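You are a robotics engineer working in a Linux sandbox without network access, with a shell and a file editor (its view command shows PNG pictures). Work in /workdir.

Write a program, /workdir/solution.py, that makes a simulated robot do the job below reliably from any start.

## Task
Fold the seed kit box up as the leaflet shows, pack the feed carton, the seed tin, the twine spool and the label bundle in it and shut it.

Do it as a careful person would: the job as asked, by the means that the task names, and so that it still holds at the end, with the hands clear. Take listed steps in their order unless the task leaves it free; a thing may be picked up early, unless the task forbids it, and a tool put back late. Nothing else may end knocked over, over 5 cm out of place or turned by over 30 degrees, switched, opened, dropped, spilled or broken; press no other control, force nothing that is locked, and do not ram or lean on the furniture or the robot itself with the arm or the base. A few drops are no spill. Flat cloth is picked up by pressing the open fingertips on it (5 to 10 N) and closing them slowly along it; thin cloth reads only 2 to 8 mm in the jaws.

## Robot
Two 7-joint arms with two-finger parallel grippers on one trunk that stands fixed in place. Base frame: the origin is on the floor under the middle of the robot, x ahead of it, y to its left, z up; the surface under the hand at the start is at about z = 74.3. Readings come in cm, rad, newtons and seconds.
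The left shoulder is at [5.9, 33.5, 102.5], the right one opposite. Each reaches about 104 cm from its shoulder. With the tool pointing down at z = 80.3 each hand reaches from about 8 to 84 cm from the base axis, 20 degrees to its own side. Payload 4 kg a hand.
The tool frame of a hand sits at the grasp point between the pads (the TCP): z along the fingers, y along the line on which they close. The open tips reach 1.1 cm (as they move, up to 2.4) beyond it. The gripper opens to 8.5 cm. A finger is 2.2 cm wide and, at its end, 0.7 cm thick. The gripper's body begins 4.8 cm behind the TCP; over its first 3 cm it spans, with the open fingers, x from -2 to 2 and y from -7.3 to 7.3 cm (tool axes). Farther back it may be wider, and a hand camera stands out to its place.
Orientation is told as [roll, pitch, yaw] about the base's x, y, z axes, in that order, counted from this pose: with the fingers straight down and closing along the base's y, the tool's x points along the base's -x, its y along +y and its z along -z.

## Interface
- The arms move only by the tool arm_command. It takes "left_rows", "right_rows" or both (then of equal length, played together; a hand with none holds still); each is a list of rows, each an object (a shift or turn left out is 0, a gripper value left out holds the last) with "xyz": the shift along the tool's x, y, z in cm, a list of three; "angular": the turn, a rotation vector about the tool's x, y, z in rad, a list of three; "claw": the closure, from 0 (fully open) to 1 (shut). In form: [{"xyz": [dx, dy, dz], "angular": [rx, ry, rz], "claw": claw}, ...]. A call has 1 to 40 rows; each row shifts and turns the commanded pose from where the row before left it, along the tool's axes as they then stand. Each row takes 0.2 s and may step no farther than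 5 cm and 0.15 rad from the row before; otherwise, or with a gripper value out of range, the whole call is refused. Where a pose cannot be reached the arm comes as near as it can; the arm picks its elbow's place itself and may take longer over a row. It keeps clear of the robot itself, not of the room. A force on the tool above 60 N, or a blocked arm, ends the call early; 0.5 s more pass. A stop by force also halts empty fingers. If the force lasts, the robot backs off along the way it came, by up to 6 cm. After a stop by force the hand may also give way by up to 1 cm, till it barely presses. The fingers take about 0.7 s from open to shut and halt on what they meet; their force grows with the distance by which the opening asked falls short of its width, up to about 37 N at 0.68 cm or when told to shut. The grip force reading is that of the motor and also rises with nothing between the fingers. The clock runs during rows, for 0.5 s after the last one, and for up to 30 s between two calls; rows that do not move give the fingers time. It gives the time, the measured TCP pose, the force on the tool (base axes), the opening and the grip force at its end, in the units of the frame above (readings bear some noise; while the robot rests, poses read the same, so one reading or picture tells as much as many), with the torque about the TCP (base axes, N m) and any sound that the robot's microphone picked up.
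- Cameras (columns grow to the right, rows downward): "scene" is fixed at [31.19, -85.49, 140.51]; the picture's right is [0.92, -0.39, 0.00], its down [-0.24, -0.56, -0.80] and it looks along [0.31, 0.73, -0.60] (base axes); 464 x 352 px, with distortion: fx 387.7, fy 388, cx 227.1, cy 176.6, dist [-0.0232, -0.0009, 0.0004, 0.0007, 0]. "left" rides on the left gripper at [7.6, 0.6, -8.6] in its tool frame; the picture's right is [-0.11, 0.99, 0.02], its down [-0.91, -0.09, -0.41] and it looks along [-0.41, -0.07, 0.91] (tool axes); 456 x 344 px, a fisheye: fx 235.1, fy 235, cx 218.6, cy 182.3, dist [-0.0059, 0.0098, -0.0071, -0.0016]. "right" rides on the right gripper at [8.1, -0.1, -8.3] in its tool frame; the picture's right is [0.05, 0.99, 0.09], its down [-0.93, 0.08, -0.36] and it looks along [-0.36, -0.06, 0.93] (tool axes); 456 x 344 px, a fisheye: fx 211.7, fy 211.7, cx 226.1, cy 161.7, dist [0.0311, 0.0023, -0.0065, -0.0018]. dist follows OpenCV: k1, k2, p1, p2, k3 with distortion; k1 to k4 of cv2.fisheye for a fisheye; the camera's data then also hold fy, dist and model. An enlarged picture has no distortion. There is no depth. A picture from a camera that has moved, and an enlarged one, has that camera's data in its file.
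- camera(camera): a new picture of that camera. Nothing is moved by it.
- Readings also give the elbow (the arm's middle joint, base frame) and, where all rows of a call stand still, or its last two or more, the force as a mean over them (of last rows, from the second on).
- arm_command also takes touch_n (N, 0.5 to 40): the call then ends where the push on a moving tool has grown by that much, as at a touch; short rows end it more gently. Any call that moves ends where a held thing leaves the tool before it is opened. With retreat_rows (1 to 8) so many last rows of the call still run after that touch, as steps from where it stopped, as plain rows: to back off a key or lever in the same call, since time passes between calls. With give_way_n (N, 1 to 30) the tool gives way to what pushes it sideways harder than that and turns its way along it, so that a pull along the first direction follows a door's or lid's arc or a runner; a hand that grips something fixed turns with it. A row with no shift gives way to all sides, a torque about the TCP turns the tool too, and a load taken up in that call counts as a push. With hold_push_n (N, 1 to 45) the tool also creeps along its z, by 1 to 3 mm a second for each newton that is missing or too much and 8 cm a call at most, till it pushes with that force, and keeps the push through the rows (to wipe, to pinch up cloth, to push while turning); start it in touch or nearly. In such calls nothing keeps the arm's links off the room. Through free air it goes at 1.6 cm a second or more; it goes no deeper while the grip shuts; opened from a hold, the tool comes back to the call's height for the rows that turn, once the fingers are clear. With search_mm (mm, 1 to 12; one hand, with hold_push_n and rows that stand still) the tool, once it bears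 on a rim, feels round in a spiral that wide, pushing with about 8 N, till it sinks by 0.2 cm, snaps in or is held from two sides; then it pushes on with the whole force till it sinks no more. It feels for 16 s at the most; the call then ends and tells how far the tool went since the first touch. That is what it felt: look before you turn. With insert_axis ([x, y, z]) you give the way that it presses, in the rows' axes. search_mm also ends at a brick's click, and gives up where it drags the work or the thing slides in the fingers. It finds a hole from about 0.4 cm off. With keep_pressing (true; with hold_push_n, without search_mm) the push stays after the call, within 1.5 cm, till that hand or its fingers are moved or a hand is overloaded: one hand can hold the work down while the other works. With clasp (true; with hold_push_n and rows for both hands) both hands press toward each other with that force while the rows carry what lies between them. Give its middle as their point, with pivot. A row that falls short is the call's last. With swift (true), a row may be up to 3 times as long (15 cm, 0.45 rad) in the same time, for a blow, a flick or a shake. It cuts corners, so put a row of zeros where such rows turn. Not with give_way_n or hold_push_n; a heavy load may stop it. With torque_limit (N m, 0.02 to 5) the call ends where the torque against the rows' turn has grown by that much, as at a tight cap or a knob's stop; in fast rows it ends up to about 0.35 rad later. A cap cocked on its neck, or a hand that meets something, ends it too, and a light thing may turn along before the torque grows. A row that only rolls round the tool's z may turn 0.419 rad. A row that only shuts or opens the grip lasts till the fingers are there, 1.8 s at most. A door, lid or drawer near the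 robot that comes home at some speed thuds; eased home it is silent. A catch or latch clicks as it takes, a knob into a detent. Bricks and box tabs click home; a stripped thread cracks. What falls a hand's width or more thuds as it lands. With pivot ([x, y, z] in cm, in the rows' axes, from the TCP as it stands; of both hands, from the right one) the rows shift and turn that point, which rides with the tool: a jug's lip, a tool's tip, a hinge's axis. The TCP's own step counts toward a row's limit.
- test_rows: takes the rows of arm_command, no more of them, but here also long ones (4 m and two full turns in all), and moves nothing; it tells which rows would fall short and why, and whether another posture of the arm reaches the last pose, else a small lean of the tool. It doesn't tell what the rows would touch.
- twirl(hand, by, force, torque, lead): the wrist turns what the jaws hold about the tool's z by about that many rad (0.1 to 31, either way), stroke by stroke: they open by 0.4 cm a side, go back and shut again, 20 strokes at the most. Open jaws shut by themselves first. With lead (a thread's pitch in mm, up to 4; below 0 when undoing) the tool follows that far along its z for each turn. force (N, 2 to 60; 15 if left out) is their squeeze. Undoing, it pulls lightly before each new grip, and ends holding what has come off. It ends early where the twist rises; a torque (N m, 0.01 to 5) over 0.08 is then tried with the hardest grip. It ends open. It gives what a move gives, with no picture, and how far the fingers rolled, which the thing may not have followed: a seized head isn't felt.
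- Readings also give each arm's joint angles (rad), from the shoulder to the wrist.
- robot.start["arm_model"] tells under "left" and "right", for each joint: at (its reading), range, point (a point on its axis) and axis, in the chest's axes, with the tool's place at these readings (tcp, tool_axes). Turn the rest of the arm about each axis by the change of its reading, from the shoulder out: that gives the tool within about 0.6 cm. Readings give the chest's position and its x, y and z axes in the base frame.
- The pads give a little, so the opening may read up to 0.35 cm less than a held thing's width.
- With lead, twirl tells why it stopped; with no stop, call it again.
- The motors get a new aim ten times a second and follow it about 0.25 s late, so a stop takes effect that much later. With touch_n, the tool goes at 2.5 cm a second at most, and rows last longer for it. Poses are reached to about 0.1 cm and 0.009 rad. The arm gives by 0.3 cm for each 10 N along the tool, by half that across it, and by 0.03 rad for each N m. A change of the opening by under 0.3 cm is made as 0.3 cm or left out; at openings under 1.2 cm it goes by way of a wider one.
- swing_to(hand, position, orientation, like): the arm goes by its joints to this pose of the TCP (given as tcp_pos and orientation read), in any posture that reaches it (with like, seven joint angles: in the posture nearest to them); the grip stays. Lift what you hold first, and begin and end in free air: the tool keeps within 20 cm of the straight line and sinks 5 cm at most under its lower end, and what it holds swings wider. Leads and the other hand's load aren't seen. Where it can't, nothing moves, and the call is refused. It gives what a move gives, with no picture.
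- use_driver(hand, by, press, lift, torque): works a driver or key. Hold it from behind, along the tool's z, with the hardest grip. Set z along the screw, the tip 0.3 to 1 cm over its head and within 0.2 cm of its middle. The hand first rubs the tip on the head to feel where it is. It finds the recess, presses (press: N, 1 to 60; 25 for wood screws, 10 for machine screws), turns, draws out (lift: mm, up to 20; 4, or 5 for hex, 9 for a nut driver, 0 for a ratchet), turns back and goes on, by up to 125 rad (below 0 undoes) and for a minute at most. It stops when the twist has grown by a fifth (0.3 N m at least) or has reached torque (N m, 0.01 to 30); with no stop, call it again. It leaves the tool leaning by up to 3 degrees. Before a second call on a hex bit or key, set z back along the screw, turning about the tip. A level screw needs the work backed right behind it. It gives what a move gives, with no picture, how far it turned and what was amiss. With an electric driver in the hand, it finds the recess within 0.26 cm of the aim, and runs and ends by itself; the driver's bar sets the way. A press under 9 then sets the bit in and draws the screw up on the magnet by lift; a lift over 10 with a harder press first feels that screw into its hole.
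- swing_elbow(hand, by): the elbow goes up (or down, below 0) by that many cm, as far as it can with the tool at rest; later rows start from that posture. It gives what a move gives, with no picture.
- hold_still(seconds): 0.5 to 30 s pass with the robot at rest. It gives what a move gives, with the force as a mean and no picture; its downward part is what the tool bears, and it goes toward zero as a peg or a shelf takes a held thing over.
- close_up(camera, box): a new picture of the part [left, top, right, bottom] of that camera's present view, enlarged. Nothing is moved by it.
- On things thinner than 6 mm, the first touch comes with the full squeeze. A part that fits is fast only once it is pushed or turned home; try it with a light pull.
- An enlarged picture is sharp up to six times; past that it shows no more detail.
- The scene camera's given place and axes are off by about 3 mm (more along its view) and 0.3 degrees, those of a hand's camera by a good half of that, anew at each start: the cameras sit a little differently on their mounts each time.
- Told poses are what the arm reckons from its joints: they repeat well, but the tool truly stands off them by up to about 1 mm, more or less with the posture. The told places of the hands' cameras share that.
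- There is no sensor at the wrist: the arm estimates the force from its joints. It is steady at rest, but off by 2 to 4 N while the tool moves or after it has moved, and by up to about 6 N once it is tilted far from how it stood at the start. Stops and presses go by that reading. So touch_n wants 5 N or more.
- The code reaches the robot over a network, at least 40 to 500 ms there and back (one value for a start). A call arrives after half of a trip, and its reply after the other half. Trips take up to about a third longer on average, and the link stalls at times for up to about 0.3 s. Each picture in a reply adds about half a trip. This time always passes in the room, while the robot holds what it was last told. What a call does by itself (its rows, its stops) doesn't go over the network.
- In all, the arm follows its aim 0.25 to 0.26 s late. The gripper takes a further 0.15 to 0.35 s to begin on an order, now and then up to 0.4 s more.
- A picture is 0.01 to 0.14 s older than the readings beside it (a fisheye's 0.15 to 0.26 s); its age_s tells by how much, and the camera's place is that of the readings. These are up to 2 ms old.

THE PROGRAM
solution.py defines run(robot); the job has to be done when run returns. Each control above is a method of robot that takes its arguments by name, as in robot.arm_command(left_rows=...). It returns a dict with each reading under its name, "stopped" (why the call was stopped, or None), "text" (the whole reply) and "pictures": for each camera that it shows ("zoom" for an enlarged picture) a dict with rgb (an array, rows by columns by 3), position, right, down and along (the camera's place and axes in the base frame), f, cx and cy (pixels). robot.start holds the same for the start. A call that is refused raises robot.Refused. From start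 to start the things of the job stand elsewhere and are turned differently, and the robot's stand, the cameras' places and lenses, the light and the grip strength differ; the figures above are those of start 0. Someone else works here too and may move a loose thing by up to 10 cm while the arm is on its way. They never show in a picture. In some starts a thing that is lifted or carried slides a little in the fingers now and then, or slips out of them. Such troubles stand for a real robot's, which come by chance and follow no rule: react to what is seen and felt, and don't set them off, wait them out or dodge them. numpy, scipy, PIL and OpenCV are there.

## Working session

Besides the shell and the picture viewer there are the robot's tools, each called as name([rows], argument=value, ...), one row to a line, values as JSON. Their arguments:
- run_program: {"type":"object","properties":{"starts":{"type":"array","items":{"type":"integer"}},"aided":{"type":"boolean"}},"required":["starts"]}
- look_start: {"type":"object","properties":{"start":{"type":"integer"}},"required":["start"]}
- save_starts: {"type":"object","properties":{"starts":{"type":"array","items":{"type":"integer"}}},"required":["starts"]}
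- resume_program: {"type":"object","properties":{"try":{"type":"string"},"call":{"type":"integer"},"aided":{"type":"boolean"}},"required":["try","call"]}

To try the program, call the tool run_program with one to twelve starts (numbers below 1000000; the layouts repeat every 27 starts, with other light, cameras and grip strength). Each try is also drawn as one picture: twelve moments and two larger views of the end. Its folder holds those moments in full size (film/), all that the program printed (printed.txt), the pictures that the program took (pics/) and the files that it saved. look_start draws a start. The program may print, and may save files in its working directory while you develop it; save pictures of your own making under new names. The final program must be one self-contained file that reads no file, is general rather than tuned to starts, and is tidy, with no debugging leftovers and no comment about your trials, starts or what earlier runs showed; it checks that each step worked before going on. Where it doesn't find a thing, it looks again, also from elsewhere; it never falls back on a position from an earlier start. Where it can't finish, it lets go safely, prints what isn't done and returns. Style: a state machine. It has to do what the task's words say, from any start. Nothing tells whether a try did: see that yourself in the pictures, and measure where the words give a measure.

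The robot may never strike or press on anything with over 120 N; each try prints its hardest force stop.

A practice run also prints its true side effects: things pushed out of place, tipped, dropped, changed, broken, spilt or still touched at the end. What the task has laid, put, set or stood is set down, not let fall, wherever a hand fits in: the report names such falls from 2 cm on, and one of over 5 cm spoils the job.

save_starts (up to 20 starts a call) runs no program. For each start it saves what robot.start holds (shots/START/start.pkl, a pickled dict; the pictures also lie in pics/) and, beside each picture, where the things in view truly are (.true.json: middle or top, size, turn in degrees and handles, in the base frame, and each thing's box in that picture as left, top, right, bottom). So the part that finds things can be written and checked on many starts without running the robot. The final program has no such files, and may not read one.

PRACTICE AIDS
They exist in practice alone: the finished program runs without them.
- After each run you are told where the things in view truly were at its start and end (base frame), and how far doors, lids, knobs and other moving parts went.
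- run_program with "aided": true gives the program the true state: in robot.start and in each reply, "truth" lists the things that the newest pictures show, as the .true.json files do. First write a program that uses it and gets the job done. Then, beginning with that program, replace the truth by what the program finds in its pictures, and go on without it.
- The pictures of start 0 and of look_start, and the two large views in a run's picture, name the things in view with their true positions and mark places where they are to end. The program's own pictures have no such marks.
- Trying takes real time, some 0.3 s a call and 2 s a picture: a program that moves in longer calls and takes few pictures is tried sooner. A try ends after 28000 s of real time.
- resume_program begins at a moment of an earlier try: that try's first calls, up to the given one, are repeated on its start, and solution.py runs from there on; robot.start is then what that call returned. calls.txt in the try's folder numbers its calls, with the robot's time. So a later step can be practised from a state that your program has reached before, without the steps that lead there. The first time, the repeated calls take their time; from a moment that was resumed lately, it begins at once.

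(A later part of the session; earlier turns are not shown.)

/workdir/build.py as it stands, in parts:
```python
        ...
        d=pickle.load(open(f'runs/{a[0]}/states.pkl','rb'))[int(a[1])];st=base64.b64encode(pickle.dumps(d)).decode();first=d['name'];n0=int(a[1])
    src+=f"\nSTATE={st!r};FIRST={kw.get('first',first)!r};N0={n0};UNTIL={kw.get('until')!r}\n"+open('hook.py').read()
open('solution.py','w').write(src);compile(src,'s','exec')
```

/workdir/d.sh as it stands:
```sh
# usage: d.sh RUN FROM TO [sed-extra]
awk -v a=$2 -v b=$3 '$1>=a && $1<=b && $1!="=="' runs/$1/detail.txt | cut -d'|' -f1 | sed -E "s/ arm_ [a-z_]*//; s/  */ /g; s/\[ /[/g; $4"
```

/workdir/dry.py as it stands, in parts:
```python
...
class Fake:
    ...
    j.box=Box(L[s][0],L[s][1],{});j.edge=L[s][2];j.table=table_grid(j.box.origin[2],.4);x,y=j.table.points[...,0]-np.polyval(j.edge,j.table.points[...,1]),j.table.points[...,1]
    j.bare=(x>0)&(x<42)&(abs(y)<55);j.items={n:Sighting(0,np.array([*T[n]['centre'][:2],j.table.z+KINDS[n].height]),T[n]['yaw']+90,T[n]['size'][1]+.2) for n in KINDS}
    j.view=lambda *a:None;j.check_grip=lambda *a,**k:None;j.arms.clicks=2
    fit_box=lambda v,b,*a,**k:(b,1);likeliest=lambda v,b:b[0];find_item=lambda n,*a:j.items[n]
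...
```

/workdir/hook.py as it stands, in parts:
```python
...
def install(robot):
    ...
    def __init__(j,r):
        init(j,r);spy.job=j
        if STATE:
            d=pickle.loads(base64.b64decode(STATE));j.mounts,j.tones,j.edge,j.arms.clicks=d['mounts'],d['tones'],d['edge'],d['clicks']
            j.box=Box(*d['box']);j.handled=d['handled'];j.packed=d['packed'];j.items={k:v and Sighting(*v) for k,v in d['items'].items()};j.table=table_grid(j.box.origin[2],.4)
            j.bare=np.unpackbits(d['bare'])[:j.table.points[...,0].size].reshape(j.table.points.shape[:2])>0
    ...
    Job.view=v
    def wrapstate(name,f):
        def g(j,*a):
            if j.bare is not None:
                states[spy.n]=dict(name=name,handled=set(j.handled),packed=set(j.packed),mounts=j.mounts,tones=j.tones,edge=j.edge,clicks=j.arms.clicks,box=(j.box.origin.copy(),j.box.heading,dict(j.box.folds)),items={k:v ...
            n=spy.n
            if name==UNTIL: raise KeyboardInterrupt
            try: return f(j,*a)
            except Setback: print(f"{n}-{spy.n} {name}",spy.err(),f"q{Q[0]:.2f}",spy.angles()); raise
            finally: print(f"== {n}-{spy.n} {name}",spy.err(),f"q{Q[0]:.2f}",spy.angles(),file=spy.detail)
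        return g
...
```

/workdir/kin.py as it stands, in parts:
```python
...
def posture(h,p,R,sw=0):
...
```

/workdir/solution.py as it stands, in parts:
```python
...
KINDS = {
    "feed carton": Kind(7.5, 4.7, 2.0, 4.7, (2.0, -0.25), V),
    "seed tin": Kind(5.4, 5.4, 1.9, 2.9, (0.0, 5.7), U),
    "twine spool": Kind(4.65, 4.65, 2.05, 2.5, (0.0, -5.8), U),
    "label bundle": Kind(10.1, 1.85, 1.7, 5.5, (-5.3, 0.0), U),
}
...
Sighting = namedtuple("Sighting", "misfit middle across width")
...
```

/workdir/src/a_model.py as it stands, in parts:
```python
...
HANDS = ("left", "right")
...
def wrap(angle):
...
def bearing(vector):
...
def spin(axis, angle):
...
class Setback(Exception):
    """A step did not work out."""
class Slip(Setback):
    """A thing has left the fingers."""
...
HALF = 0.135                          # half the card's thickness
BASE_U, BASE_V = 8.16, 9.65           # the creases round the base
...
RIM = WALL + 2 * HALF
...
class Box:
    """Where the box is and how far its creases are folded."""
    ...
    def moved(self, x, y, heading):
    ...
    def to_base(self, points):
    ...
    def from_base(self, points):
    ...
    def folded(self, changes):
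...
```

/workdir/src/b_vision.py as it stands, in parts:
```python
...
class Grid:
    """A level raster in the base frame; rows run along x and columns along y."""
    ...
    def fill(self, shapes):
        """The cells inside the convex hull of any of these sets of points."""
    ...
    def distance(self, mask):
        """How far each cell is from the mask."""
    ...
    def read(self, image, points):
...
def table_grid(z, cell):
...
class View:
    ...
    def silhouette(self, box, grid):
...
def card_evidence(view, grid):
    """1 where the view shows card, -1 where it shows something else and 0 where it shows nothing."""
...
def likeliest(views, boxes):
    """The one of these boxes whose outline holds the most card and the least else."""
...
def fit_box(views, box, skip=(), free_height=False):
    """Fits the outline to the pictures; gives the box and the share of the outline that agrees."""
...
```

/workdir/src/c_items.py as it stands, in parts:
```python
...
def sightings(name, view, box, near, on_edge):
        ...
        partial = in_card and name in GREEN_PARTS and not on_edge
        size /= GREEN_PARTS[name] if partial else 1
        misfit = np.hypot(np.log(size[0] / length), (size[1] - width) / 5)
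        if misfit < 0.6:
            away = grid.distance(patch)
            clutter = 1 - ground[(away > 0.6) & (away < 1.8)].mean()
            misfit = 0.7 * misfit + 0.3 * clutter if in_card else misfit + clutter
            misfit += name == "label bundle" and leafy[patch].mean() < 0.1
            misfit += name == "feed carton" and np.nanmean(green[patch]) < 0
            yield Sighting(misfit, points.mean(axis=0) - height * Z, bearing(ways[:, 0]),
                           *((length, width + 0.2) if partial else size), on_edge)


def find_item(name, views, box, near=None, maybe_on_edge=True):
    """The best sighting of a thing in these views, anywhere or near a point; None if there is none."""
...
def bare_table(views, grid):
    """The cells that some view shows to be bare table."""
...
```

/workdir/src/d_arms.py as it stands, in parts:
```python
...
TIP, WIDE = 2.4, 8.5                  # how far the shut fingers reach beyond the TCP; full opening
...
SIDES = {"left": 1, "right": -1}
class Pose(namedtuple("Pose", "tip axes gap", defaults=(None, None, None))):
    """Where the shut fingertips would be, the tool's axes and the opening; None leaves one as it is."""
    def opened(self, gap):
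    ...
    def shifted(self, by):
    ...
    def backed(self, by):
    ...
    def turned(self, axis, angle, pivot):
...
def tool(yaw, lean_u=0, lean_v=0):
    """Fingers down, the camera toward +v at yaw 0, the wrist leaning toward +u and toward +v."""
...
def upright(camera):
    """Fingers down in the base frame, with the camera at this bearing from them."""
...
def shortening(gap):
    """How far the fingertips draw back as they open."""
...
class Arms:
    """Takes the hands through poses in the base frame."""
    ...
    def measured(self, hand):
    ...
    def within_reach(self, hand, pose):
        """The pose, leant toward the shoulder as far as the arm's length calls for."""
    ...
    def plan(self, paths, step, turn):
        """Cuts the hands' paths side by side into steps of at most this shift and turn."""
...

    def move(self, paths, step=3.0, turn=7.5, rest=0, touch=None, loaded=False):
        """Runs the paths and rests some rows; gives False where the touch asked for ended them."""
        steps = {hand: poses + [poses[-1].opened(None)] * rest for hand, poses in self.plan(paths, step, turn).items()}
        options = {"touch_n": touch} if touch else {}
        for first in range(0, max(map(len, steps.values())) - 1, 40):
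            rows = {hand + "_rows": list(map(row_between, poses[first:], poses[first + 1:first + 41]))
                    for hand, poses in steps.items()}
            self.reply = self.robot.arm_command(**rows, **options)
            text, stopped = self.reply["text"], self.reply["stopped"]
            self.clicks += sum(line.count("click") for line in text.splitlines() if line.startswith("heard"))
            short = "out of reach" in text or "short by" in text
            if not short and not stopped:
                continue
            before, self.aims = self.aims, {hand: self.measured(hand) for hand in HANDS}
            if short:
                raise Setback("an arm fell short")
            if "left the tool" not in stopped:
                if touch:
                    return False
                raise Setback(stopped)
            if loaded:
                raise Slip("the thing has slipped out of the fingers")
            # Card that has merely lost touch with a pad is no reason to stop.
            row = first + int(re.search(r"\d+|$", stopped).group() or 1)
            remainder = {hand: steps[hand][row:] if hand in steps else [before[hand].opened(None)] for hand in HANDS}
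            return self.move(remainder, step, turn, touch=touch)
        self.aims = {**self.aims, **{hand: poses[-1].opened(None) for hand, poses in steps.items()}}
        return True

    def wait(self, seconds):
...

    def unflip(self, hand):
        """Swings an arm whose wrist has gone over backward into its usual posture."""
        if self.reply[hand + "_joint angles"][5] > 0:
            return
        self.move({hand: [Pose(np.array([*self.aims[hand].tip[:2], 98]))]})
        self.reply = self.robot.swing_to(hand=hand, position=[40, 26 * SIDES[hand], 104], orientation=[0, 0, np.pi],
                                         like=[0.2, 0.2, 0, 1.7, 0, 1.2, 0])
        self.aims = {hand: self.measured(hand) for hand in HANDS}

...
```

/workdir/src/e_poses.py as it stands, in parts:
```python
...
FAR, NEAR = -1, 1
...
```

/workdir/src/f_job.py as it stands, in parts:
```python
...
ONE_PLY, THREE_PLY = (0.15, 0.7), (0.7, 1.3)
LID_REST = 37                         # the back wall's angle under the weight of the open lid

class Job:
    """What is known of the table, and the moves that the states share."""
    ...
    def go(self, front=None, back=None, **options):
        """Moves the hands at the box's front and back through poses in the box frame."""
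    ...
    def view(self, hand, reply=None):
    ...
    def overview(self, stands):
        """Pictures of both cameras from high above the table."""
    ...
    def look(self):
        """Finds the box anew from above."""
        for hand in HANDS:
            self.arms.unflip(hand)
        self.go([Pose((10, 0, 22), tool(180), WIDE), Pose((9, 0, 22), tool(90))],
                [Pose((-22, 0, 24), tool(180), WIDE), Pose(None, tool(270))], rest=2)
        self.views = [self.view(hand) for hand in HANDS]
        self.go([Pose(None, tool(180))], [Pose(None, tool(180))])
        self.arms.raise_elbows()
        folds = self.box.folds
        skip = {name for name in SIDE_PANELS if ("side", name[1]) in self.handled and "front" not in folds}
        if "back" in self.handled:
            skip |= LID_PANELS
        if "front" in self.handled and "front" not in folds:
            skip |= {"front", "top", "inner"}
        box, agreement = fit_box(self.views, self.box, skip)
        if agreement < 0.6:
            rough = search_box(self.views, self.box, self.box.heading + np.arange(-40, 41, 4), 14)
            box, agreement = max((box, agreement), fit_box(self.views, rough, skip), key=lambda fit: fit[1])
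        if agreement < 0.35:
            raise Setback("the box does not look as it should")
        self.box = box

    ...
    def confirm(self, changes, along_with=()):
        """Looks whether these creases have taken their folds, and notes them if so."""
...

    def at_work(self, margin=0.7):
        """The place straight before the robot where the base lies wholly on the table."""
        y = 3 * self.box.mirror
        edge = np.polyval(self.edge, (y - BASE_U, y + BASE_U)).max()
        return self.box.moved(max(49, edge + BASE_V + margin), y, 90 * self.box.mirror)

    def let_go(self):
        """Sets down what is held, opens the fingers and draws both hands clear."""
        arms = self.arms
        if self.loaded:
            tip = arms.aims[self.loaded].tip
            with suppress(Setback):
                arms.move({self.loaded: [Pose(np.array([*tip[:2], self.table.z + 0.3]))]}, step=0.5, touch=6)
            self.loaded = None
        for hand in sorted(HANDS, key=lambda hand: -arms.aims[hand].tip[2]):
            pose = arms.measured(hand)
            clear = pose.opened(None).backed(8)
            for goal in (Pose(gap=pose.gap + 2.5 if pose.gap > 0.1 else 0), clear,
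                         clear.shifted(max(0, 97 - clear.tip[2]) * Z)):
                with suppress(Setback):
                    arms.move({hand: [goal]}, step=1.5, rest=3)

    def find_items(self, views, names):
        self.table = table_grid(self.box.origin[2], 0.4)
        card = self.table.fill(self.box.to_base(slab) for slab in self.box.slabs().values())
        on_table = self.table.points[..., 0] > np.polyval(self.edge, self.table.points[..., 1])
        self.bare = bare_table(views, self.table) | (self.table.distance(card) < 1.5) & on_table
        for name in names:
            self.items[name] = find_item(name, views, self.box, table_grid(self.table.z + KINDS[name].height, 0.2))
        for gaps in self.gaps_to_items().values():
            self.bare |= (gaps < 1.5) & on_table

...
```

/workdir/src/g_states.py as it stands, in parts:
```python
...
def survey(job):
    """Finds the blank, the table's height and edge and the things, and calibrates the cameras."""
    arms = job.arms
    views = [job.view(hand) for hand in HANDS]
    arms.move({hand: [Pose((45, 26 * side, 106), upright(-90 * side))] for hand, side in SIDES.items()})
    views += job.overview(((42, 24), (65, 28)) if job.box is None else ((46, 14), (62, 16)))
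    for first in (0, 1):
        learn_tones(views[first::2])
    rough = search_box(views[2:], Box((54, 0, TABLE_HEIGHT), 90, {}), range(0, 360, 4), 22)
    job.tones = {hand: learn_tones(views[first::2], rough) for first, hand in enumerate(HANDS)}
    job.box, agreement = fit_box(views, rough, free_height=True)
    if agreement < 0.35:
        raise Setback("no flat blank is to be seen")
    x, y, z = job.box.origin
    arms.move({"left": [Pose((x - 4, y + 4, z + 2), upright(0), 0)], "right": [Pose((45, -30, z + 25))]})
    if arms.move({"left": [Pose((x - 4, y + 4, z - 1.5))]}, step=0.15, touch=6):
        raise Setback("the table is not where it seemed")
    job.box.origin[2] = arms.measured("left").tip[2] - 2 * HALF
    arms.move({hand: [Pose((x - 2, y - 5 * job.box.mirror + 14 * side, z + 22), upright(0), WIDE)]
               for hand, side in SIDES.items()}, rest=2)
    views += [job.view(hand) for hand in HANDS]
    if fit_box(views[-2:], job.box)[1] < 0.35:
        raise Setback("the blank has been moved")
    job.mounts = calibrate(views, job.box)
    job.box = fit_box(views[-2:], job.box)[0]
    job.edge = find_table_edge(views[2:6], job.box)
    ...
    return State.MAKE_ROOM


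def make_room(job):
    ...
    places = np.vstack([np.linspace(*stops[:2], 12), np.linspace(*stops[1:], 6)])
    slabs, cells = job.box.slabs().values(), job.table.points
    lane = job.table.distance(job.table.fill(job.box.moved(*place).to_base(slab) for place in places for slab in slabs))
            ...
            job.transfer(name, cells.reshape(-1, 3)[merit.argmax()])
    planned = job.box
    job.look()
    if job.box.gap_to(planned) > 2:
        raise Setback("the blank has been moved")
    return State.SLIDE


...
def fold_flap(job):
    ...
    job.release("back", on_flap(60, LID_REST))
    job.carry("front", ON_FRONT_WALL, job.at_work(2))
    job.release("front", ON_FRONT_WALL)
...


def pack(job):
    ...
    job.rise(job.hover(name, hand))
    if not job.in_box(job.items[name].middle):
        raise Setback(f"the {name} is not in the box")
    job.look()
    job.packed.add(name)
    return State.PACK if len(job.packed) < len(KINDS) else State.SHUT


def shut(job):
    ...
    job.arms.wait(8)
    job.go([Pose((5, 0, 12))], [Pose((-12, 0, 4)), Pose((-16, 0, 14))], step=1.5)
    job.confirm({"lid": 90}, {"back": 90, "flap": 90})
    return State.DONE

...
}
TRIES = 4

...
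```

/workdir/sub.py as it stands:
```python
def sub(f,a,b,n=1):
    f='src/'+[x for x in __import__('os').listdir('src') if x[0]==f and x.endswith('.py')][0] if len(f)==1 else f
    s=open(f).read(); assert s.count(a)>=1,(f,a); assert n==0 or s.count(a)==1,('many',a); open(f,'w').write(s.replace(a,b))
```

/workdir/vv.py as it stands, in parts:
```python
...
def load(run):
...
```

```bash
cd /workdir && python3 - <<'E'
from sub import sub
sub('c','np.nanmean(green[patch]) < 0\n','np.nanmean(green[patch]) < -0.02\n')
s=open('src/f_job.py').read()
i=s.index('    def find_items(self')
s=s[:i]+'''    def find_items(self, views, names, maybe_on_edge=False):
        """Notes where these things are and where the table is free of tall ones."""
        self.items.update({name: find_item(name, views, self.box, None, maybe_on_edge) for name in names})
        self.table = table_grid(self.box.origin[2], 0.4)
        gaps = [self.lane([self.box]), *self.gaps_to_items().values()]
        self.bare = bare_table(views, self.table) | (np.min(gaps, axis=0) < 1.5)

    def search_items(self, names):
        """Looks all over the table for these things, if need be also from other places."""
        rounds, views = (((65, 28), (44, 26)), ((62, 46), (40, 46)), ((60, 14), (42, 14))), []
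        for stands in rounds:
            views += self.overview(stands)
            self.find_items(views, names, stands == rounds[-1])
            names = [name for name in names if self.items[name] is None]
            if not names:
                return
        raise Setback(f"the {names[0]} is nowhere to be seen")

    def lane(self, boxes):
        """For each cell of the table, how far it is from the card of any of these boxes."""
        slabs = self.box.slabs().values()
        return self.table.distance(self.table.fill(box.to_base(slab) for box in boxes for slab in slabs))

    def inland(self):
        """For each cell of the table, how far it is from the near edge."""
        return self.table.points[..., 0] - np.polyval(self.edge, self.table.points[..., 1])

    def gaps_to_items(self):
        return {name: np.linalg.norm(self.table.points - seen.foot, axis=2) - KINDS[name].radius
                for name, seen in self.items.items() if seen}

    def clearance(self, name):
        """For each cell of the table, how far it is from anything but this thing and flat card."""
        upstanding = self.table.fill(self.box.to_base(slab) for slab in self.box.slabs().values()
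                                     if slab[..., 2].max() > 1)
        others = [gaps for other, gaps in self.gaps_to_items().items() if other != name]
        return np.min([self.table.distance(~self.bare | upstanding), *others], axis=0)

    def free_spot(self, name, lane):
        """The nearest place for a thing that is well clear of everything and within reach."""
        foot, cells = self.items[name].foot, self.table.points
        stretch = np.linalg.norm((cells - self.arms.shoulders[HANDS[int(foot[1] < 0)]])[..., :2], axis=2)
        room = np.min([lane - 3.5, self.clearance(name) - 4, self.inland() - 4, 70 - stretch, stretch - 22], axis=0)
        merit = 12 * np.minimum(room, KINDS[name].radius) - np.linalg.norm(cells - foot, axis=2)
        return cells.reshape(-1, 3)[merit.argmax()]

    def in_box(self, point):
        return "front" in self.box.folds and (np.abs(self.box.from_base(point)[:2]) < (BASE_U, BASE_V)).all()

    def stowed(self, name):
        """Whether a thing lies flat in its place, clear of where the wings and the flap come down."""
        seen, kind = self.items[name], KINDS[name]
        middle = self.box.from_base(seen.foot)[:2]
        across = np.abs(spin(Z, seen.across) @ U @ self.box.axes)[:2]
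        extent = seen.width / 2 if kind.is_round else (seen.width * across + seen.length * across[::-1]) / 2
        inside = (middle + extent < (6.7, 9)).all() and (middle - extent > (-7.6, -9)).all()
        return inside and not seen.on_edge and np.linalg.norm(middle - kind.place) < 1.1

    def way_in(self, point):
        """The way of a thing from this place to above the box's rim: low and round the lid, where there is room."""
        if self.in_box(point):
            return [point + OVER_RIM * Z]
        u, v, _ = self.box.from_base(point)
        side = NEAR if v > 0 and u > -30 else FAR
        corners = [(max(u, -34), 18 * side), (0, 18 * side)] if u < 0 else [(min(u, 16), np.clip(v, -18, 18))]
        way = [self.box.to_base((*corner, OVER_THINGS)) for corner in [(u, v), *corners]]
        room = self.table.read(self.table.distance(~self.bare & (self.inland() > 2)),
                               np.linspace(way[:-1], way[1:], 20))
        if room.min() < min(7, room[0, 0] - 1):
            return [point + OVER_LID * Z, self.box.origin + OVER_LID * Z]
        return [*way, way[-1] + (OVER_RIM - OVER_THINGS) * Z]

    def hover(self, name, hand=None):
        """Brings a hand over the thing and looks at it closely; gives that hand."""
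        for _ in range(4):
            if self.items[name] is None:
                self.search_items([name])
            foot = self.items[name].foot
            if hand is None or foot[1] * SIDES[hand] < -12:
                hand = HANDS[int(foot[1] < 0)]
            other = HANDS[hand == "left"]
            above = Pose(foot + (-6, 0, 12), upright(0), WIDE)
            self.arms.move({hand: [above.shifted(10 * Z), above],
                            other: [Pose((44, 32 * SIDES[other], self.table.z + 24), upright(0))]}, rest=2)
            seen = self.items[name] = find_item(name, [self.view(hand)], self.box, foot)
            if seen and np.linalg.norm(seen.foot - foot) < 2:
                return hand
            self.rise(hand)
        raise Setback(f"the {name} is not where it was seen")

    def rise(self, hand):
        """Takes a hand straight up, above everything on the table."""
        pose = self.arms.aims[hand].opened(None)
        high = pose.shifted((self.table.z + 22 - pose.tip[2]) * Z)
        self.arms.move({hand: [high, Pose(None, upright(0))]})

    def pick(self, name):
        """Takes a thing gently by its sides; gives the hand."""
        hand = self.hover(name)
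        seen = self.items[name]
        gap, across = min(seen.width + (1 if self.in_box(seen.foot) else 2), WIDE), seen.across
        if KINDS[name].is_round and not seen.on_edge:
            room, fingers = self.clearance(name), np.outer((-1, 1), (gap / 2 + 0.5, gap / 2 + 2)).ravel()
            across = max(sorted(range(0, 180, 15), key=lambda way: abs(way - 90)), key=lambda way: min(
                4, *self.table.read(room, seen.foot + np.outer(fingers, spin(Z, way) @ U))))
        arm = bearing(seen.foot - self.arms.shoulders[hand])
        axes = upright(arm + wrap(2 * (across + 90 - arm)) / 2)
        grasp = self.arms.within_reach(hand, Pose(seen.foot + (2 if seen.on_edge else 0.5) * Z, axes, gap))
        grasp = grasp.shifted((gap / 2 * abs(grasp.axes[2, 1]) - shortening(seen.width)) * Z)
        self.arms.move({hand: [grasp.shifted(10 * Z), grasp.backed(6)]}, rest=2)
        now = find_item(name, [self.view(hand)], self.box, seen.foot, False)
        if now and not seen.on_edge and np.linalg.norm(now.foot - seen.foot) > 1.6:
            self.items[name] = now
            raise Setback(f"the {name} has been moved")
        floor = 2 * HALF * self.in_box(seen.foot)
        if not self.arms.move({hand: [grasp.shifted(floor * Z)]}, step=0.5, touch=8):
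            # The thing may be lying on another one.
            floor = self.arms.aims[hand].tip[2] - grasp.tip[2] + 0.4
            if floor > 2.9:
                raise Setback(f"a finger came down on something by the {name}")
            self.arms.move({hand: [grasp.shifted(floor * Z)]})
        self.items[name] = seen._replace(foot=seen.foot + floor * Z)
        for squeeze in (0.6, 0.95):
            self.arms.move({hand: [Pose(gap=seen.width - squeeze)]}, rest=6)
            if self.arms.grips(hand):
                return hand
        raise Setback(f"the fingers have missed the {name}")

    def transfer(self, name, goal, jaws=None):
        """Sets a thing down on the goal, if asked with the jaws along a bearing; gives the hand."""
        hand = self.loaded = self.pick(name)
        grasp, width, seen = self.arms.aims[hand], self.arms.measured(hand).gap, self.items[name]
        if seen.on_edge:
            goal, jaws = self.free_spot(name, self.lane([self.box])), None
        turn = 0 if jaws is None else wrap(2 * (jaws - bearing(grasp.axes[:, 1]))) / 2
        twist = wrap(bearing(grasp.axes[:, 0]) - bearing(goal - self.arms.shoulders[hand])) + turn
        if abs(twist) > 120:
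            turn -= 180 * np.sign(twist)
        halfway, down = (grasp.turned(Z, share * turn, seen.foot).shifted(goal - seen.foot) for share in (0.5, 1))
        way = [seen.foot + OVER_THINGS * Z, goal + OVER_THINGS * Z]
        if self.in_box(seen.foot) or self.in_box(goal):
            way = self.way_in(seen.foot) + self.way_in(goal)[::-1]
        path = [grasp.backed(2.5), *(grasp.shifted(point - seen.foot) for point in way[:-1]),
                halfway.shifted((way[-2] + way[-1]) / 2 - goal), down.shifted(way[-1] - goal), down.shifted(2.8 * Z)]
        if seen.on_edge:
            axis = down.axes[:, 0] * np.sign(down.axes[:, 1] @ (self.arms.shoulders[hand] - goal))
            down = down.turned(axis, 35, goal).shifted(0.5 * Z)
        try:
            self.arms.move({hand: path}, step=2, loaded=hand)
            self.arms.move({hand: [down.shifted(-0.1 * Z)]}, step=0.4, touch=6, loaded=hand)
        except Slip:
            self.loaded = None
            raise
        finally:
            self.items[name] = seen._replace(foot=np.array([*self.arms.measured(hand).tip[:2], self.table.z]))
        self.arms.move({hand: [Pose(gap=width + (3 if seen.on_edge else 0.9))]}, rest=4)
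        self.loaded = None
        self.arms.move({hand: [down.backed(7)]}, step=1.5)
        self.rise(hand)
        if seen.on_edge:
            raise Setback(f"the {name} stood on edge and had to be laid flat first")
        return hand

'''
open('src/f_job.py','w').write(s)
sub('f','''LID_REST = 37 ''','''OVER_THINGS, OVER_RIM, OVER_LID = 3, 6.9, 19
LID_REST = 37 ''')
sub('f','''        for hand in HANDS:
            self.arms.unflip(hand)
''','''        for hand in filter(self.arms.flipped, HANDS):
            self.arms.reset(hand)
''')
sub('f','''                    arms.move({hand: [goal]}, step=1.5, rest=3)
''','''                    arms.move({hand: [goal]}, step=1.5, rest=3)
        for hand in HANDS:
            with suppress(Setback, self.robot.Refused):
                arms.reset(hand)
''')
sub('d','''    def unflip(self, hand):
        """Swings an arm whose wrist has gone over backward into its usual posture."""
        if self.reply[hand + "_joint angles"][5] > 0:
            return
        self.move({hand: [Pose(np.array([*self.aims[hand].tip[:2], 98]))]})
''','''    def grips(self, hand):
        return self.reply[hand + "_grasp_force"] > 6

    def flipped(self, hand):
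        """Whether a wrist has gone over backward."""
        return self.reply[hand + "_joint angles"][5] < 0

    def reset(self, hand):
        """Swings an arm into its usual posture, high above the table."""
        self.move({hand: [Pose(np.array([*self.aims[hand].tip[:2], 102]))]})
''')
sub('d','touch=None, loaded=False','touch=None, loaded=None')
sub('d','''            if loaded:
                raise Slip("the thing has slipped out of the fingers")
            # Card that has merely lost touch with a pad is no reason to stop.
''','''            if loaded:
                self.wait(1)
                if not self.grips(loaded):
                    raise Slip("the thing has slipped out of the fingers")
            # What has merely lost touch with a pad for a moment is no reason to stop.
''')
sub('d','return self.move(remainder, step, turn, touch=touch)','return self.move(remainder, step, turn, 0, touch, loaded)')
sub('g','''    arms.move({hand: [Pose((45, 26 * side, 106), upright(-90 * side))] for hand, side in SIDES.items()})
''','''    for hand in HANDS:
        arms.reset(hand)
''')
s=open('src/g_states.py').read()
a=s.index('    slabs, cells = job.box');b=s.index('    planned = job.box')
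s=s[:a]+'''    lane = job.lane([job.box.moved(*place) for place in places])
    for name, kind in KINDS.items():
        if job.table.read(lane, job.items[name].foot[None])[0] < kind.radius + 2:
            job.transfer(name, job.free_spot(name, lane))
'''+s[b:]
open('src/g_states.py','w').write(s)
sub('g','''    if not job.in_box(job.items[name].middle):
        raise Setback(f"the {name} is not in the box")
    job.look()
''','''    job.look()
    if not job.stowed(name):
        raise Setback(f"the {name} does not lie in its place in the box")
''')
sub('f','''    def at_work(self, margin=0.7):''','''    def at_work(self, margin=0.7, nearest=49):''')
sub('f','max(49, edge','max(nearest, edge')
sub('g','job.at_work(2))','job.at_work(2, 41))')
sub('g','TRIES = 4','TRIES = 5')
s=open('dry.py').read()
s=s.replace("Sighting(0,np.array([*T[n]['centre'][:2],j.table.z+KINDS[n].height]),T[n]['yaw']+90,T[n]['size'][1]+.2)","Sighting(0,np.array([*T[n]['centre'][:2],j.table.z]),T[n]['yaw']+90,T[n]['size'][0],T[n]['size'][1]+.2,False)").replace('.middle','.foot').replace("j.arms.clicks=2","j.arms.clicks=2;j.lies_flat=lambda n:False;j.stowed=lambda n:True")
open('dry.py','w').write(s)
E
python3 build.py && time python3 dry.py 2>&1 | cut -c1-420
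```

```text
0 seed [57. 21.]>[64. 24.] |
1 label[ 44. -31.]>[ 44. -40.] |
2 label[ 56. -44.]>[ 51. -45.] |
3 twine[53. 21.]>[53. 28.] |
4 feed [ 62. -40.]>[ 64. -41.] |
5 label[ 44. -35.]>[ 48. -39.] |
6 seed [58. 21.]>[64. 23.] |
7 twine[49. 35.]>[49. 36.] label[67. 27.]>[70. 29.] |
8 feed [ 66. -20.]>[ 62. -36.] twine[57. 17.]>[64. 23.] |
9 |
10 label[49. 26.]>[49. 32.] |
11 |
12 feed [ 67. -35.]>[ 67. -37.] |
13 feed [50. 20.]>[50. 31.] |
14 twine[54. 24.]>[54. 28.] |
15 |
16 label[ 40. -29.]>[ 56. -39.] |
17 feed [71. 27.]>[70. 30.] label[ 47. -36.]>[ 47. -40.] |
18 feed [ 55. -34.]>[ 57. -38.] |
19 label[ 48. -35.]>[ 48. -39.] |
real	0m17.496s
user	0m17.590s
sys	0m0.085s
```

```bash
cd /workdir && python3 - <<'E'
from sub import sub
sub('d','''        self.move({hand: [Pose(np.array([*self.aims[hand].tip[:2], 102]))]})
''','''        x, y, z = self.aims[hand].tip
        if z < 93:
            self.move({hand: [Pose((x, y, 98))]})
''')
E
for r in runs/049* runs/051* runs/052*; do grep " hold shut" $r/detail.txt | sed -E 's/.* [lr] (\[[^]]*\] F\[[^]]*\]) w[45].*/\1/' ; done | tr -s ' ' | tr '\n' ';'; cat > t11.py <<'E'
# final-look lid hypotheses
from vv import *
H=[dict(lid=90,flap=90),dict(lid=85,flap=95),dict(lid=80,flap=100),dict(lid=85,flap=20),dict(lid=70,flap=58),dict(back=50,lid=30,flap=58)]
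for run in sys.argv[1:]:
    try: vs=load(run[5:])[-2:]
    except Exception: continue
    if 'lid' not in vs[0].box.folds: continue
    box,q=fit_box(vs,vs[0].box,{"back", "lid", "flap", ("wing", -1), ("wing", 1)});box2,q2=fit_box(vs,vs[0].box)
    grid=Grid(box.origin,(45,45),.2);cards=[card_evidence(v,grid) for v in vs]
    S=np.array([sum(c[v.silhouette(box.folded(h),grid)].sum() for v,c in zip(vs,cards))*.04 for h in H]);T=vs[1].T
    print(run[9:],round(q,2),round(q2,2),(S[1:]-S[0]).round(),box.from_base(np.array(T['seed kit box']['centre']))[:2],box2.from_base(np.array(T['seed kit box']['centre']))[:2],T['seed kit box lid']['now'])
E
python3 t11.py runs/049* runs/051* runs/052*; python3 vv.py 052_start32 367 368
```

```text
[ 5.3 -0. 5.4] F[2 2 3];[ 5.3 -0. 5.4] F[-1 1 1];[5.3 0. 5.5] F[-2 0 1];[ 5.3 -0. 5.5] F[ 0 -1 2];[5.4 0. 5.5] F[-1 2 0];[5.3 0. 5.5] F[ 1 -2 2];[5.3 0.1 5.5] F[0 0 0];[ 5.3 -0.1 5.4] F[-1 -3 1];[ 5.3 -0. 5.5] F[-1 1 -1];[5.3 0. 5.4] F[-1 0 0];[ 5.2 -0.1 5.6] F[ 1 -1 2];[ 4.9 -0. 6.2] F[-1 5 13];[ 5.4 -0. 5.5] F[ 0 -1 1];[5.2 0. 5.6] F[0 2 2];[5.3 0. 5.5] F[-2 0 0];[ 5.3 -0. 5.4] F[2 1 2];[5.2 0. 5.5] F[-1 2 1];[ 5.4 -0.1 5.5] F[2 0 2];start0 0.8 0.89 [   0.   -4.  -77.  -93. -351.] [-0.15 -0.12] [-0.05 -0.13] 90.0
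start2 0.92 0.91 [   0.   -4.  -77.  -96. -455.] [0.05 0.1 ] [ 0.19 -0.1 ] 92.4
start7 0.82 0.95 [   0.   -4.  -76.  -90. -308.] [-0.02  0.05] [ 0.03 -0.06] 92.0
start1 0.96 0.96 [   0.   -5.  -76.  -95. -329.] [-0.03  0.07] [0.09 0.08] 92.4
start11 1.0 1.0 [   0.   -5.  -76. -100. -312.] [-0.12 -0.05] [-0.08 -0.07] 92.1
start14 0.86 0.88 [   0.   -5.  -78.  -97. -413.] [-0.08 -0.13] [ 0.15 -0.12] 92.1
start3 0.78 0.81 [   0.   -6.  -78.  -99. -306.] [-0.09 -0.04] [-0.05 -0.03] 90.4
start4 0.94 0.94 [   0.   -5.  -79.  -98. -340.] [-0.05 -0.06] [-0.   -0.05] 92.2
start6 0.99 0.96 [   0.   -6.  -77.  -98. -336.] [ 0.03 -0.1 ] [ 0.03 -0.09] 91.1
start9 0.82 0.87 [   0.   -4.  -77.  -95. -317.] [-0.13 -0.22] [-0.08 -0.21] 90.3
start17 0.94 0.93 [   0.   -5.  -76.  -99. -351.] [-0.11 -0.15] [ 0.09 -0.15] 91.7
start32 0.97 0.97 [   0.   -5.  -79.  -99. -292.] [-0.03 -0.15] [ 0.02 -0.14] 87.3
start37 0.97 0.99 [   0.   -5.  -76.  -97. -289.] [-0.11 -0.12] [-0.06 -0.11] 92.1
start39 0.8 0.83 [   0.   -4.  -77.  -95. -319.] [0.03 0.13] [0.03 0.13] 91.5
start40 0.89 0.9 [   0.   -5.  -76.  -94. -429.] [-0.19 -0.11] [ 0.04 -0.11] 91.2
start42 0.79 0.88 [   0.   -4.  -76.  -93. -378.] [0.   0.14] [ 0.15 -0.19] 92.2
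start43 0.96 0.96 [   0.   -5.  -78.  -99. -307.] [-0.   -0.02] [ 0.   -0.02] 92.2
start45 0.79 0.9 [   0.   -6.  -78. -101. -326.] [-0.06 -0.19] [-0.02  0.05] 91.2
[367, 368]Traceback (most recent call last):
  File "/workdir/t11.py", line 7, in <module>
    if 'lid' not in vs[0].box.folds: continue
                    ^^^^^^^^^^^^^^^
AttributeError: 'NoneType' object has no attribute 'folds'
```

View /workdir/v/m.png

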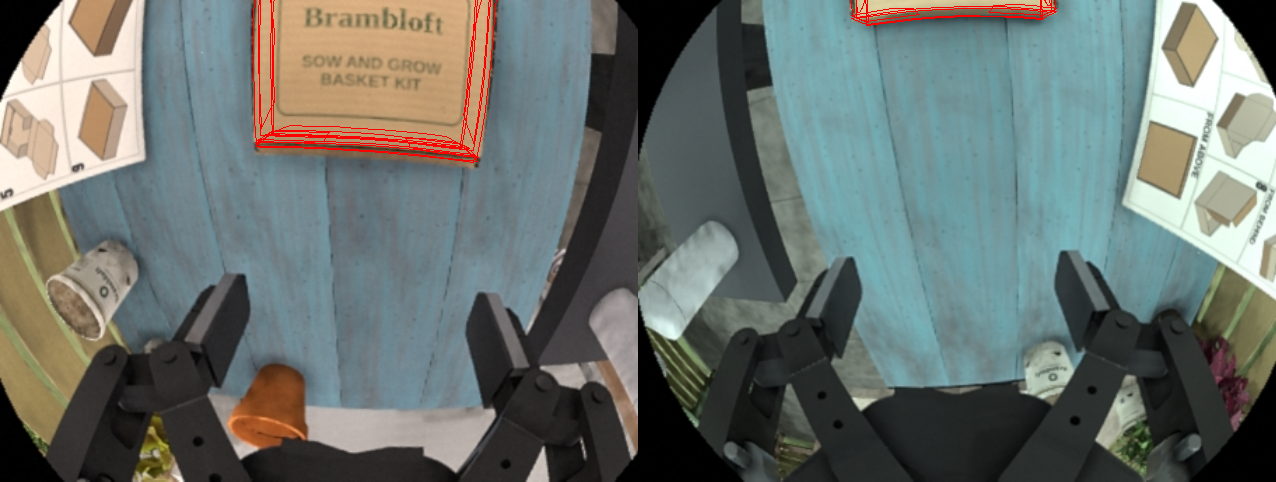

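```bash
cd /workdir && python3 - <<'E'
from sub import sub
sub('g','''    job.go([Pose((5, 0, 12))], [Pose((-12, 0, 4)), Pose((-16, 0, 14))], step=1.5)
    job.confirm({"lid": 90}, {"back": 90, "flap": 90})
''','''    blocked = job.box.from_base(job.arms.measured(job.hand("front")).tip)[2] > RIM + 0.3
    job.go([Pose((5, 0, 12)), Pose((10, 0, 22))], [Pose((-12, 0, 4)), Pose((-14, 0, 16), tool(90, -45), WIDE)],
           step=1.5, rest=2)
    slanting = job.view(job.hand("back"))
    job.confirm({"lid": 90}, {"back": 90, "flap": 90})
    ajar = [job.box.folded({"lid": lid, "flap": flap}) for lid, flap in ((85, 95), (75, 100), (85, 20))]
    if blocked or likeliest([slanting], [job.box, *ajar]) is not job.box:
        raise Setback("the lid does not lie flush")
''')
sub('hook.py',"j.items={k:v and Sighting(*v) for k,v in d['items'].items()}","j.items={k:v and (Sighting(*v) if len(v)>4 else Sighting(v[0],np.array([*v[1][:2],j.box.origin[2]]),v[2],5,v[3],False)) for k,v in d['items'].items()}")
sub('hook.py',"    def wrapstate(","""    mv=Arms.move;drops=list(DROPS)
    def m(a,paths,step=3.0,*r,**k):
        h=k.get('loaded')
        if h and step==2 and drops and spy.job.box.folds:
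            f=drops.pop(0)
            if f:
                P=a.plan(paths,step,7.5)[h][1:];n=int(f*len(P));w=a.measured(h).gap
                mv(a,{h:P[:n-1]+[P[n-1].opened(w+.6),P[n].opened(w+.6),P[min(n+1,len(P)-1)].opened(w-.6)]},2.1,7.6)
                a.wait(2);print('DROP at',spy.n,spy.job.box.from_base(a.aims[h].tip).round(1));raise Slip('test drop')
        return mv(a,paths,step,*r,**k)
    Arms.move=m
    def wrapstate(""")
sub('build.py',"UNTIL={kw.get('until')!r}","UNTIL={kw.get('until')!r};DROPS=[{kw.get('drops','')}]")
E
python3 dry.py 0 7 5| cut -c1-300; python3 build.py 052_start35 338
```

```text
0 seed [57. 21.]>[64. 24.] |
7 twine[49. 35.]>[49. 36.] label[67. 27.]>[70. 29.] |
5 label[ 44. -35.]>[ 48. -39.] |
```

resume_program(try="052_start35", call=338, aided=true)

```text
start 35: the program ran to its end; ended at 1037 s after 59 calls; force stops 0; side effects: none; picture: runs/055_start35/film.png
truly, at the start (base frame, cm): seed kit box middle [47.1, -4.7, 73.9], turned 161.0 degrees; feed carton middle [65.8, -20.2, 74.8], turned -101.0 degrees; seed kit box inside top [47.1, -4.9, 74.1], turned 161.0 degrees; seed tin middle [39.6, 27.4, 74.7], turned 150.0 degrees; twine spool middle [57.0, 16.6, 74.8], turned -100.0 degrees; label bundle middle [42.3, -47.8, 74.6], turned -116.0 degrees; seed kit box inner wall middle [52.7, 11.1, 73.9], turned to -0.0 degrees (shut 90.0, open 0.0); seed kit box wall top middle [51.7, 8.4, 73.9], turned to -0.0 degrees (shut 90.0, open 0.0); seed kit box front wall middle [50.7, 5.5, 73.9], turned to -0.0 degrees (shut 90.0, open 0.0); seed kit box right front ear middle [39.1, 9.5, 73.9], turned to -0.0 degrees (shut 90.0, open 0.0); seed kit box left front ear middle [62.3, 1.4, 73.9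], turned to -0.0 degrees (shut 90.0, open 0.0); seed kit box back wall middle [43.6, -14.9, 73.9], turned to -0.0 degrees (shut 90.0, open 0.0); seed kit box lid middle [40.2, -24.6, 73.9], turned to 0.0 degrees (shut 90.0, open 0.0); seed kit box right side middle [35.5, -0.6, 73.9], turned to 0.0 degrees (shut 90.0, open 0.0); seed kit box left side middle [58.8, -8.8, 73.9], turned to 0.0 degrees (shut 90.0, open 0.0); seed kit box right back ear middle [32.0, -10.8, 73.9], turned to 0.0 degrees (shut 90.0, open 0.0)
truly, at the end (base frame, cm): seed kit box inside top [49.2, 2.9, 74.1], turned -180.0 degrees; seed kit box wall top middle [49.2, 11.0, 79.3], turned to 86.3 degrees (shut 90.0, open 0.0); seed kit box lid middle [49.2, 2.6, 79.2], turned to 90.7 degrees (shut 90.0, open 0.0); seed kit box lid flap middle [49.2, 10.2, 76.9], turned to 89.4 degrees (shut 90.0, open 0.0); seed kit box inner wall middle [49.2, 10.6, 76.7], turned to 92.9 degrees (shut 90.0, open 0.0); seed kit box front wall middle [49.2, 11.3, 76.6], turned to 89.5 degrees (shut 90.0, open 0.0); seed kit box left front ear middle [55.9, 11.0, 76.6], turned to 89.6 degrees (shut 90.0, open 0.0); seed kit box right lid wing middle [40.0, 2.9, 77.2], turned to 88.9 degrees (shut 90.0, open 0.0); seed kit box left lid wing middle [58.4, 3.0, 77.2], turned to 88.9 degrees (shut 90.0, open 0.0); seed kit box right side middle [39.5, 3.1, 76.6], turned to 89.3 degrees (shut 90.0, open 0.0); seed kit box left side middle [58.9, 3.2, 76.6], turned to 89.3 degrees (shut 90.0, open 0.0); seed kit box back wall middle [49.3, -5.1, 76.6], turned to 89.6 degrees (shut 90.0, open 0.0); leaflet middle [82.3, -10.1, 87.1], turned -90.0 degrees
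truly, parts that move: seed kit box inner wall turns from 90 (shut) to 0 (open) degrees: -0 at the start, -0 to 92.9 on the way, 92.9 at the end; seed kit box wall top turns from 90 (shut) to 0 (open) degrees: -0 at the start, -0 to 86.4 on the way, 86.3 at the end; seed kit box front wall turns from 90 (shut) to 0 (open) degrees: -0 at the start, -0 to 89.5 on the way, 89.5 at the end; seed kit box right front ear turns from 90 (shut) to 0 (open) degrees: -0 at the start, -0 to 89.6 on the way, 89.6 at the end; seed kit box left front ear turns from 90 (shut) to 0 (open) degrees: -0 at the start, -0 to 89.6 on the way, 89.6 at the end; seed kit box back wall turns from 90 (shut) to 0 (open) degrees: -0 at the start, -0 to 90.5 on the way, 89.6 at the end; seed kit box lid turns from 90 (shut) to 0 (open) degrees: 0 at the start, -0.7 to 90.7 on the way, 90.7 at the end; seed kit box right side turns from 90 (shut) to 0 (open) degrees: 0 at the start, 0 to 89.3 on the way, 89.3 at the end
The box is folded, packed and shut.
box [49.09  3.32 73.88] 90.20820546206077 edge [ 0.03 29.9 ] feed c [ 1.8 -0.2  1.2] seed t [-0.   5.6  1.1] twine  [-0.  -6.   1.2] label  [-5.3 -0.1  1. ]
```

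```bash
cd /workdir && ./d.sh 055_start35 339 372 's/Ls.*//; s/ err.*//' | grep -v swin | cut -c1-120; grep -E "== .*(flap|wings)" runs/052_start{32,17,45}/detail.txt | cut -c1-60;  python3 build.py 052_start32 255 drops=.75,0,.7,0,.8,0,.78
```

```text
339:1318 l [1.3 -0.2 11.9] F[0 -1 1] w8.53 g0 r [-34.7 5.4 23.9] F[-1 0 -1] w8.5 g0
341:1318 l [-0. -5.7 6.1] F[1 0 1] w5.83 g0 r [-34.7 5.4 23.9] F[-2 0 -1] w8.5 g0
343:1318 l [-0. -5.7 0.3] F[0 -1 1] w5.83 g0 r [-34.7 5.4 24. ] F[-2 0 -1] w8.5 g0
344:1318 l [-0. -5.7 0.4] F[-1 -1 1] w4.64 g18 r [-34.7 5.4 23.9] F[-2 0 -1] w8.5 g0
345:1318 l [-0.1 -5.8 3.1] F[0 2 1] w4.64 g18 r [-34.7 5.4 23.9] F[-2 0 -1] w8.5 g0
346:1318 l [-0. -5.8 0.4] F[1 1 4] w4.64 g18 r [-34.7 5.4 24. ] F[-2 0 -1] w8.5 g0
347:1318 l [-0.1 -5.8 0.3] F[0 0 1] w5.54 g0 r [-34.7 5.4 23.9] F[-2 0 -1] w8.5 g0
348:1318 l [-0. -5.8 7.4] F[-1 -1 0] w5.54 g0 r [-34.7 5.4 23.9] F[-2 0 -1] w8.5 g0
349:1318 l [-0. -5.8 22. ] F[0 0 -1] w5.54 g0 r [-34.7 5.4 24. ] F[-2 0 -1] w8.5 g0
350:1319 l [-0. 0.3 12. ] F[1 1 -1] w8.53 g0 r [-34.7 5.4 24. ] F[-2 0 -1] w8.5 g0
352:1319 l [-0. 0.3 22. ] F[0 -1 1] w8.53 g0 r [-34.7 5.4 24. ] F[-2 0 -1] w8.5 g0
353:1320 l [8.9 -0. 22. ] F[0 2 0] w8.53 g0 r [-22. 0. 24.] F[-1 0 0] w8.5 g0
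356:1320 l [9. -0. 22.] F[0 -1 0] w8.53 g0 r [-22. 0. 24.] F[-1 1 0] w8.5 g0
359:1318 l [29.1 5. 24. ] F[0 -1 0] w8.53 g0 r [-49.9 13. 12. ] F[-1 0 -1] w8.5 g0
361:1318 l [29.1 5. 24. ] F[0 -1 1] w8.53 g0 r [-50.4 7.1 6.4] F[-1 1 0] w4.07 g0
363:1318 l [29.1 5. 24. ] F[0 -1 1] w8.53 g0 r [-50.4 7.1 0.4] F[-2 1 1] w4.07 g0
364:1318 l [29.1 5. 24. ] F[0 -1 1] w8.53 g0 r [-50.4 7.1 0.4] F[-2 1 1] w1.94 g22
365:1318 l [29.1 5. 24. ] F[1 -1 0] w8.53 g0 r [-1.5 -0.2 16. ] F[0 1 0] w1.94 g22
366:1318 l [29.1 5. 24. ] F[1 -1 0] w8.53 g0 r [-5.3 -0.2 3.5] F[-1 0 0] w1.94 g22
367:1318 l [29.1 5. 24. ] F[1 -1 0] w8.53 g0 r [-5.3 -0.2 0.7] F[-1 0 2] w1.94 g21
368:1318 l [29.1 5. 24. ] F[1 -1 0] w8.53 g0 r [-5.3 -0.2 0.7] F[-2 0 2] w2.88 g0
369:1318 l [29.1 5. 24. ] F[1 -1 0] w8.53 g0 r [-5.3 -0.2 7.9] F[-1 1 -2] w2.88 g0
370:1318 l [29.1 5. 24. ] F[1 -1 0] w8.53 g0 r [-5.3 -0.1 22.1] F[-2 0 -1] w2.88 g0
371:1319 l [29.1 5. 24. ] F[0 -1 2] w8.53 g0 r [-5.2 5.6 12. ] F[-1 1 0] w8.53 g0
runs/052_start32/detail.txt:== 227-254 fold_wings err [-0.12
runs/052_start32/detail.txt:== 254-272 fold_flap err [-0.12 
runs/052_start17/detail.txt:== 203-230 fold_wings err [-0.13
runs/052_start17/detail.txt:== 230-250 fold_flap err [-0.15 
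runs/052_start45/detail.txt:== 200-227 fold_wings err [-0.06
runs/052_start45/detail.txt:== 227-245 fold_flap err [-0.1  Traceback (most recent call last):
  File "/workdir/build.py", line 8, in <module>
    d=pickle.load(open(f'runs/{a[0]}/states.pkl','rb'))[int(a[1])];st=base64.b64encode(pickle.dumps(d)).decode();first=d['name'];n0=int(a[1])
      ~~~~~~~~~~~~~~~~~~~~~~~~~~~~~~~~~~~~~~~~~~~~~~~~~^^^^^^^^^^^
KeyError: 255
```

```bash
cd /workdir && cat > t12.py <<'E'
# bare maps and routes of back-side items
from dry import *
from vv import load
ims=[]
for run in sys.argv[1:]:
    S=[d for d in pickle.load(open(run+'/states.pkl','rb')).values() if d['name']=='pack']
    if not S: continue
    vs=load(run[5:]);d=S[0];j=Job(Fake(pickle.load(open('shots/0/start.pkl','rb'))));j.edge=d['edge'];j.box=vs[6].box;j.box=Box(j.box.origin,j.box.heading,{});j.find_items(vs[2:6],KINDS)
    j.box=Box(*d['box']);j.box=j.at_work(2,41)
    im=np.dstack([np.uint8(j.bare)*160+40]*3).copy();P=lambda p:np.int32(((np.array(p)[:,:2]-j.table.low)/.4)[:,::-1])
    for s in j.box.slabs().values(): cv2.polylines(im,[P(j.box.to_base(s[0]))],1,(0,120,0))
    for n,v in d['items'].items():
        f=np.array([*v[1][:2],j.table.z]);w=j.way_in(f);cv2.polylines(im,[P(w)],0,(0,0,255) if w[0][2]-f[2]>10 else (255,0,0))
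    cv2.putText(im,run[14:],(5,200),0,.5,(0,255,255));ims.append(im[30:])
while len(ims)%4: ims.append(ims[0]*0)
cv2.imwrite('v/m.png',np.vstack([np.hstack(ims[i:i+4]) for i in range(0,len(ims),4)]))
E
python3 t12.py runs/049* runs/051* runs/052*
```

```text
(no output)
```

View /workdir/v/m.png

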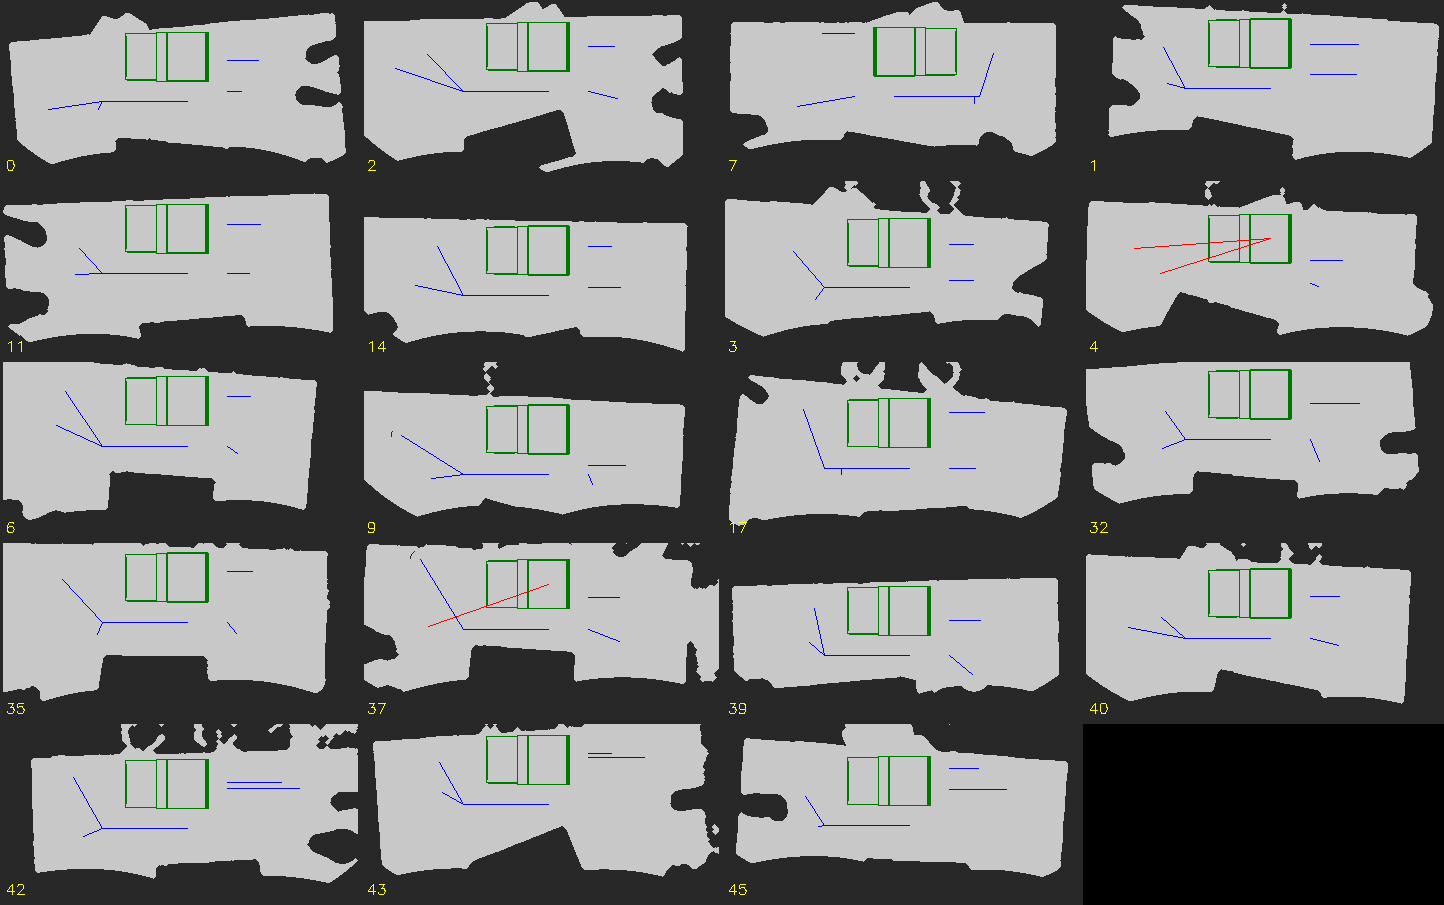

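```bash
cd /workdir && python3 build.py 052_start32 254 drops=.75,0,.7,0,.8,0,.78 && grep -c "" solution.py
```

```text
1472
```

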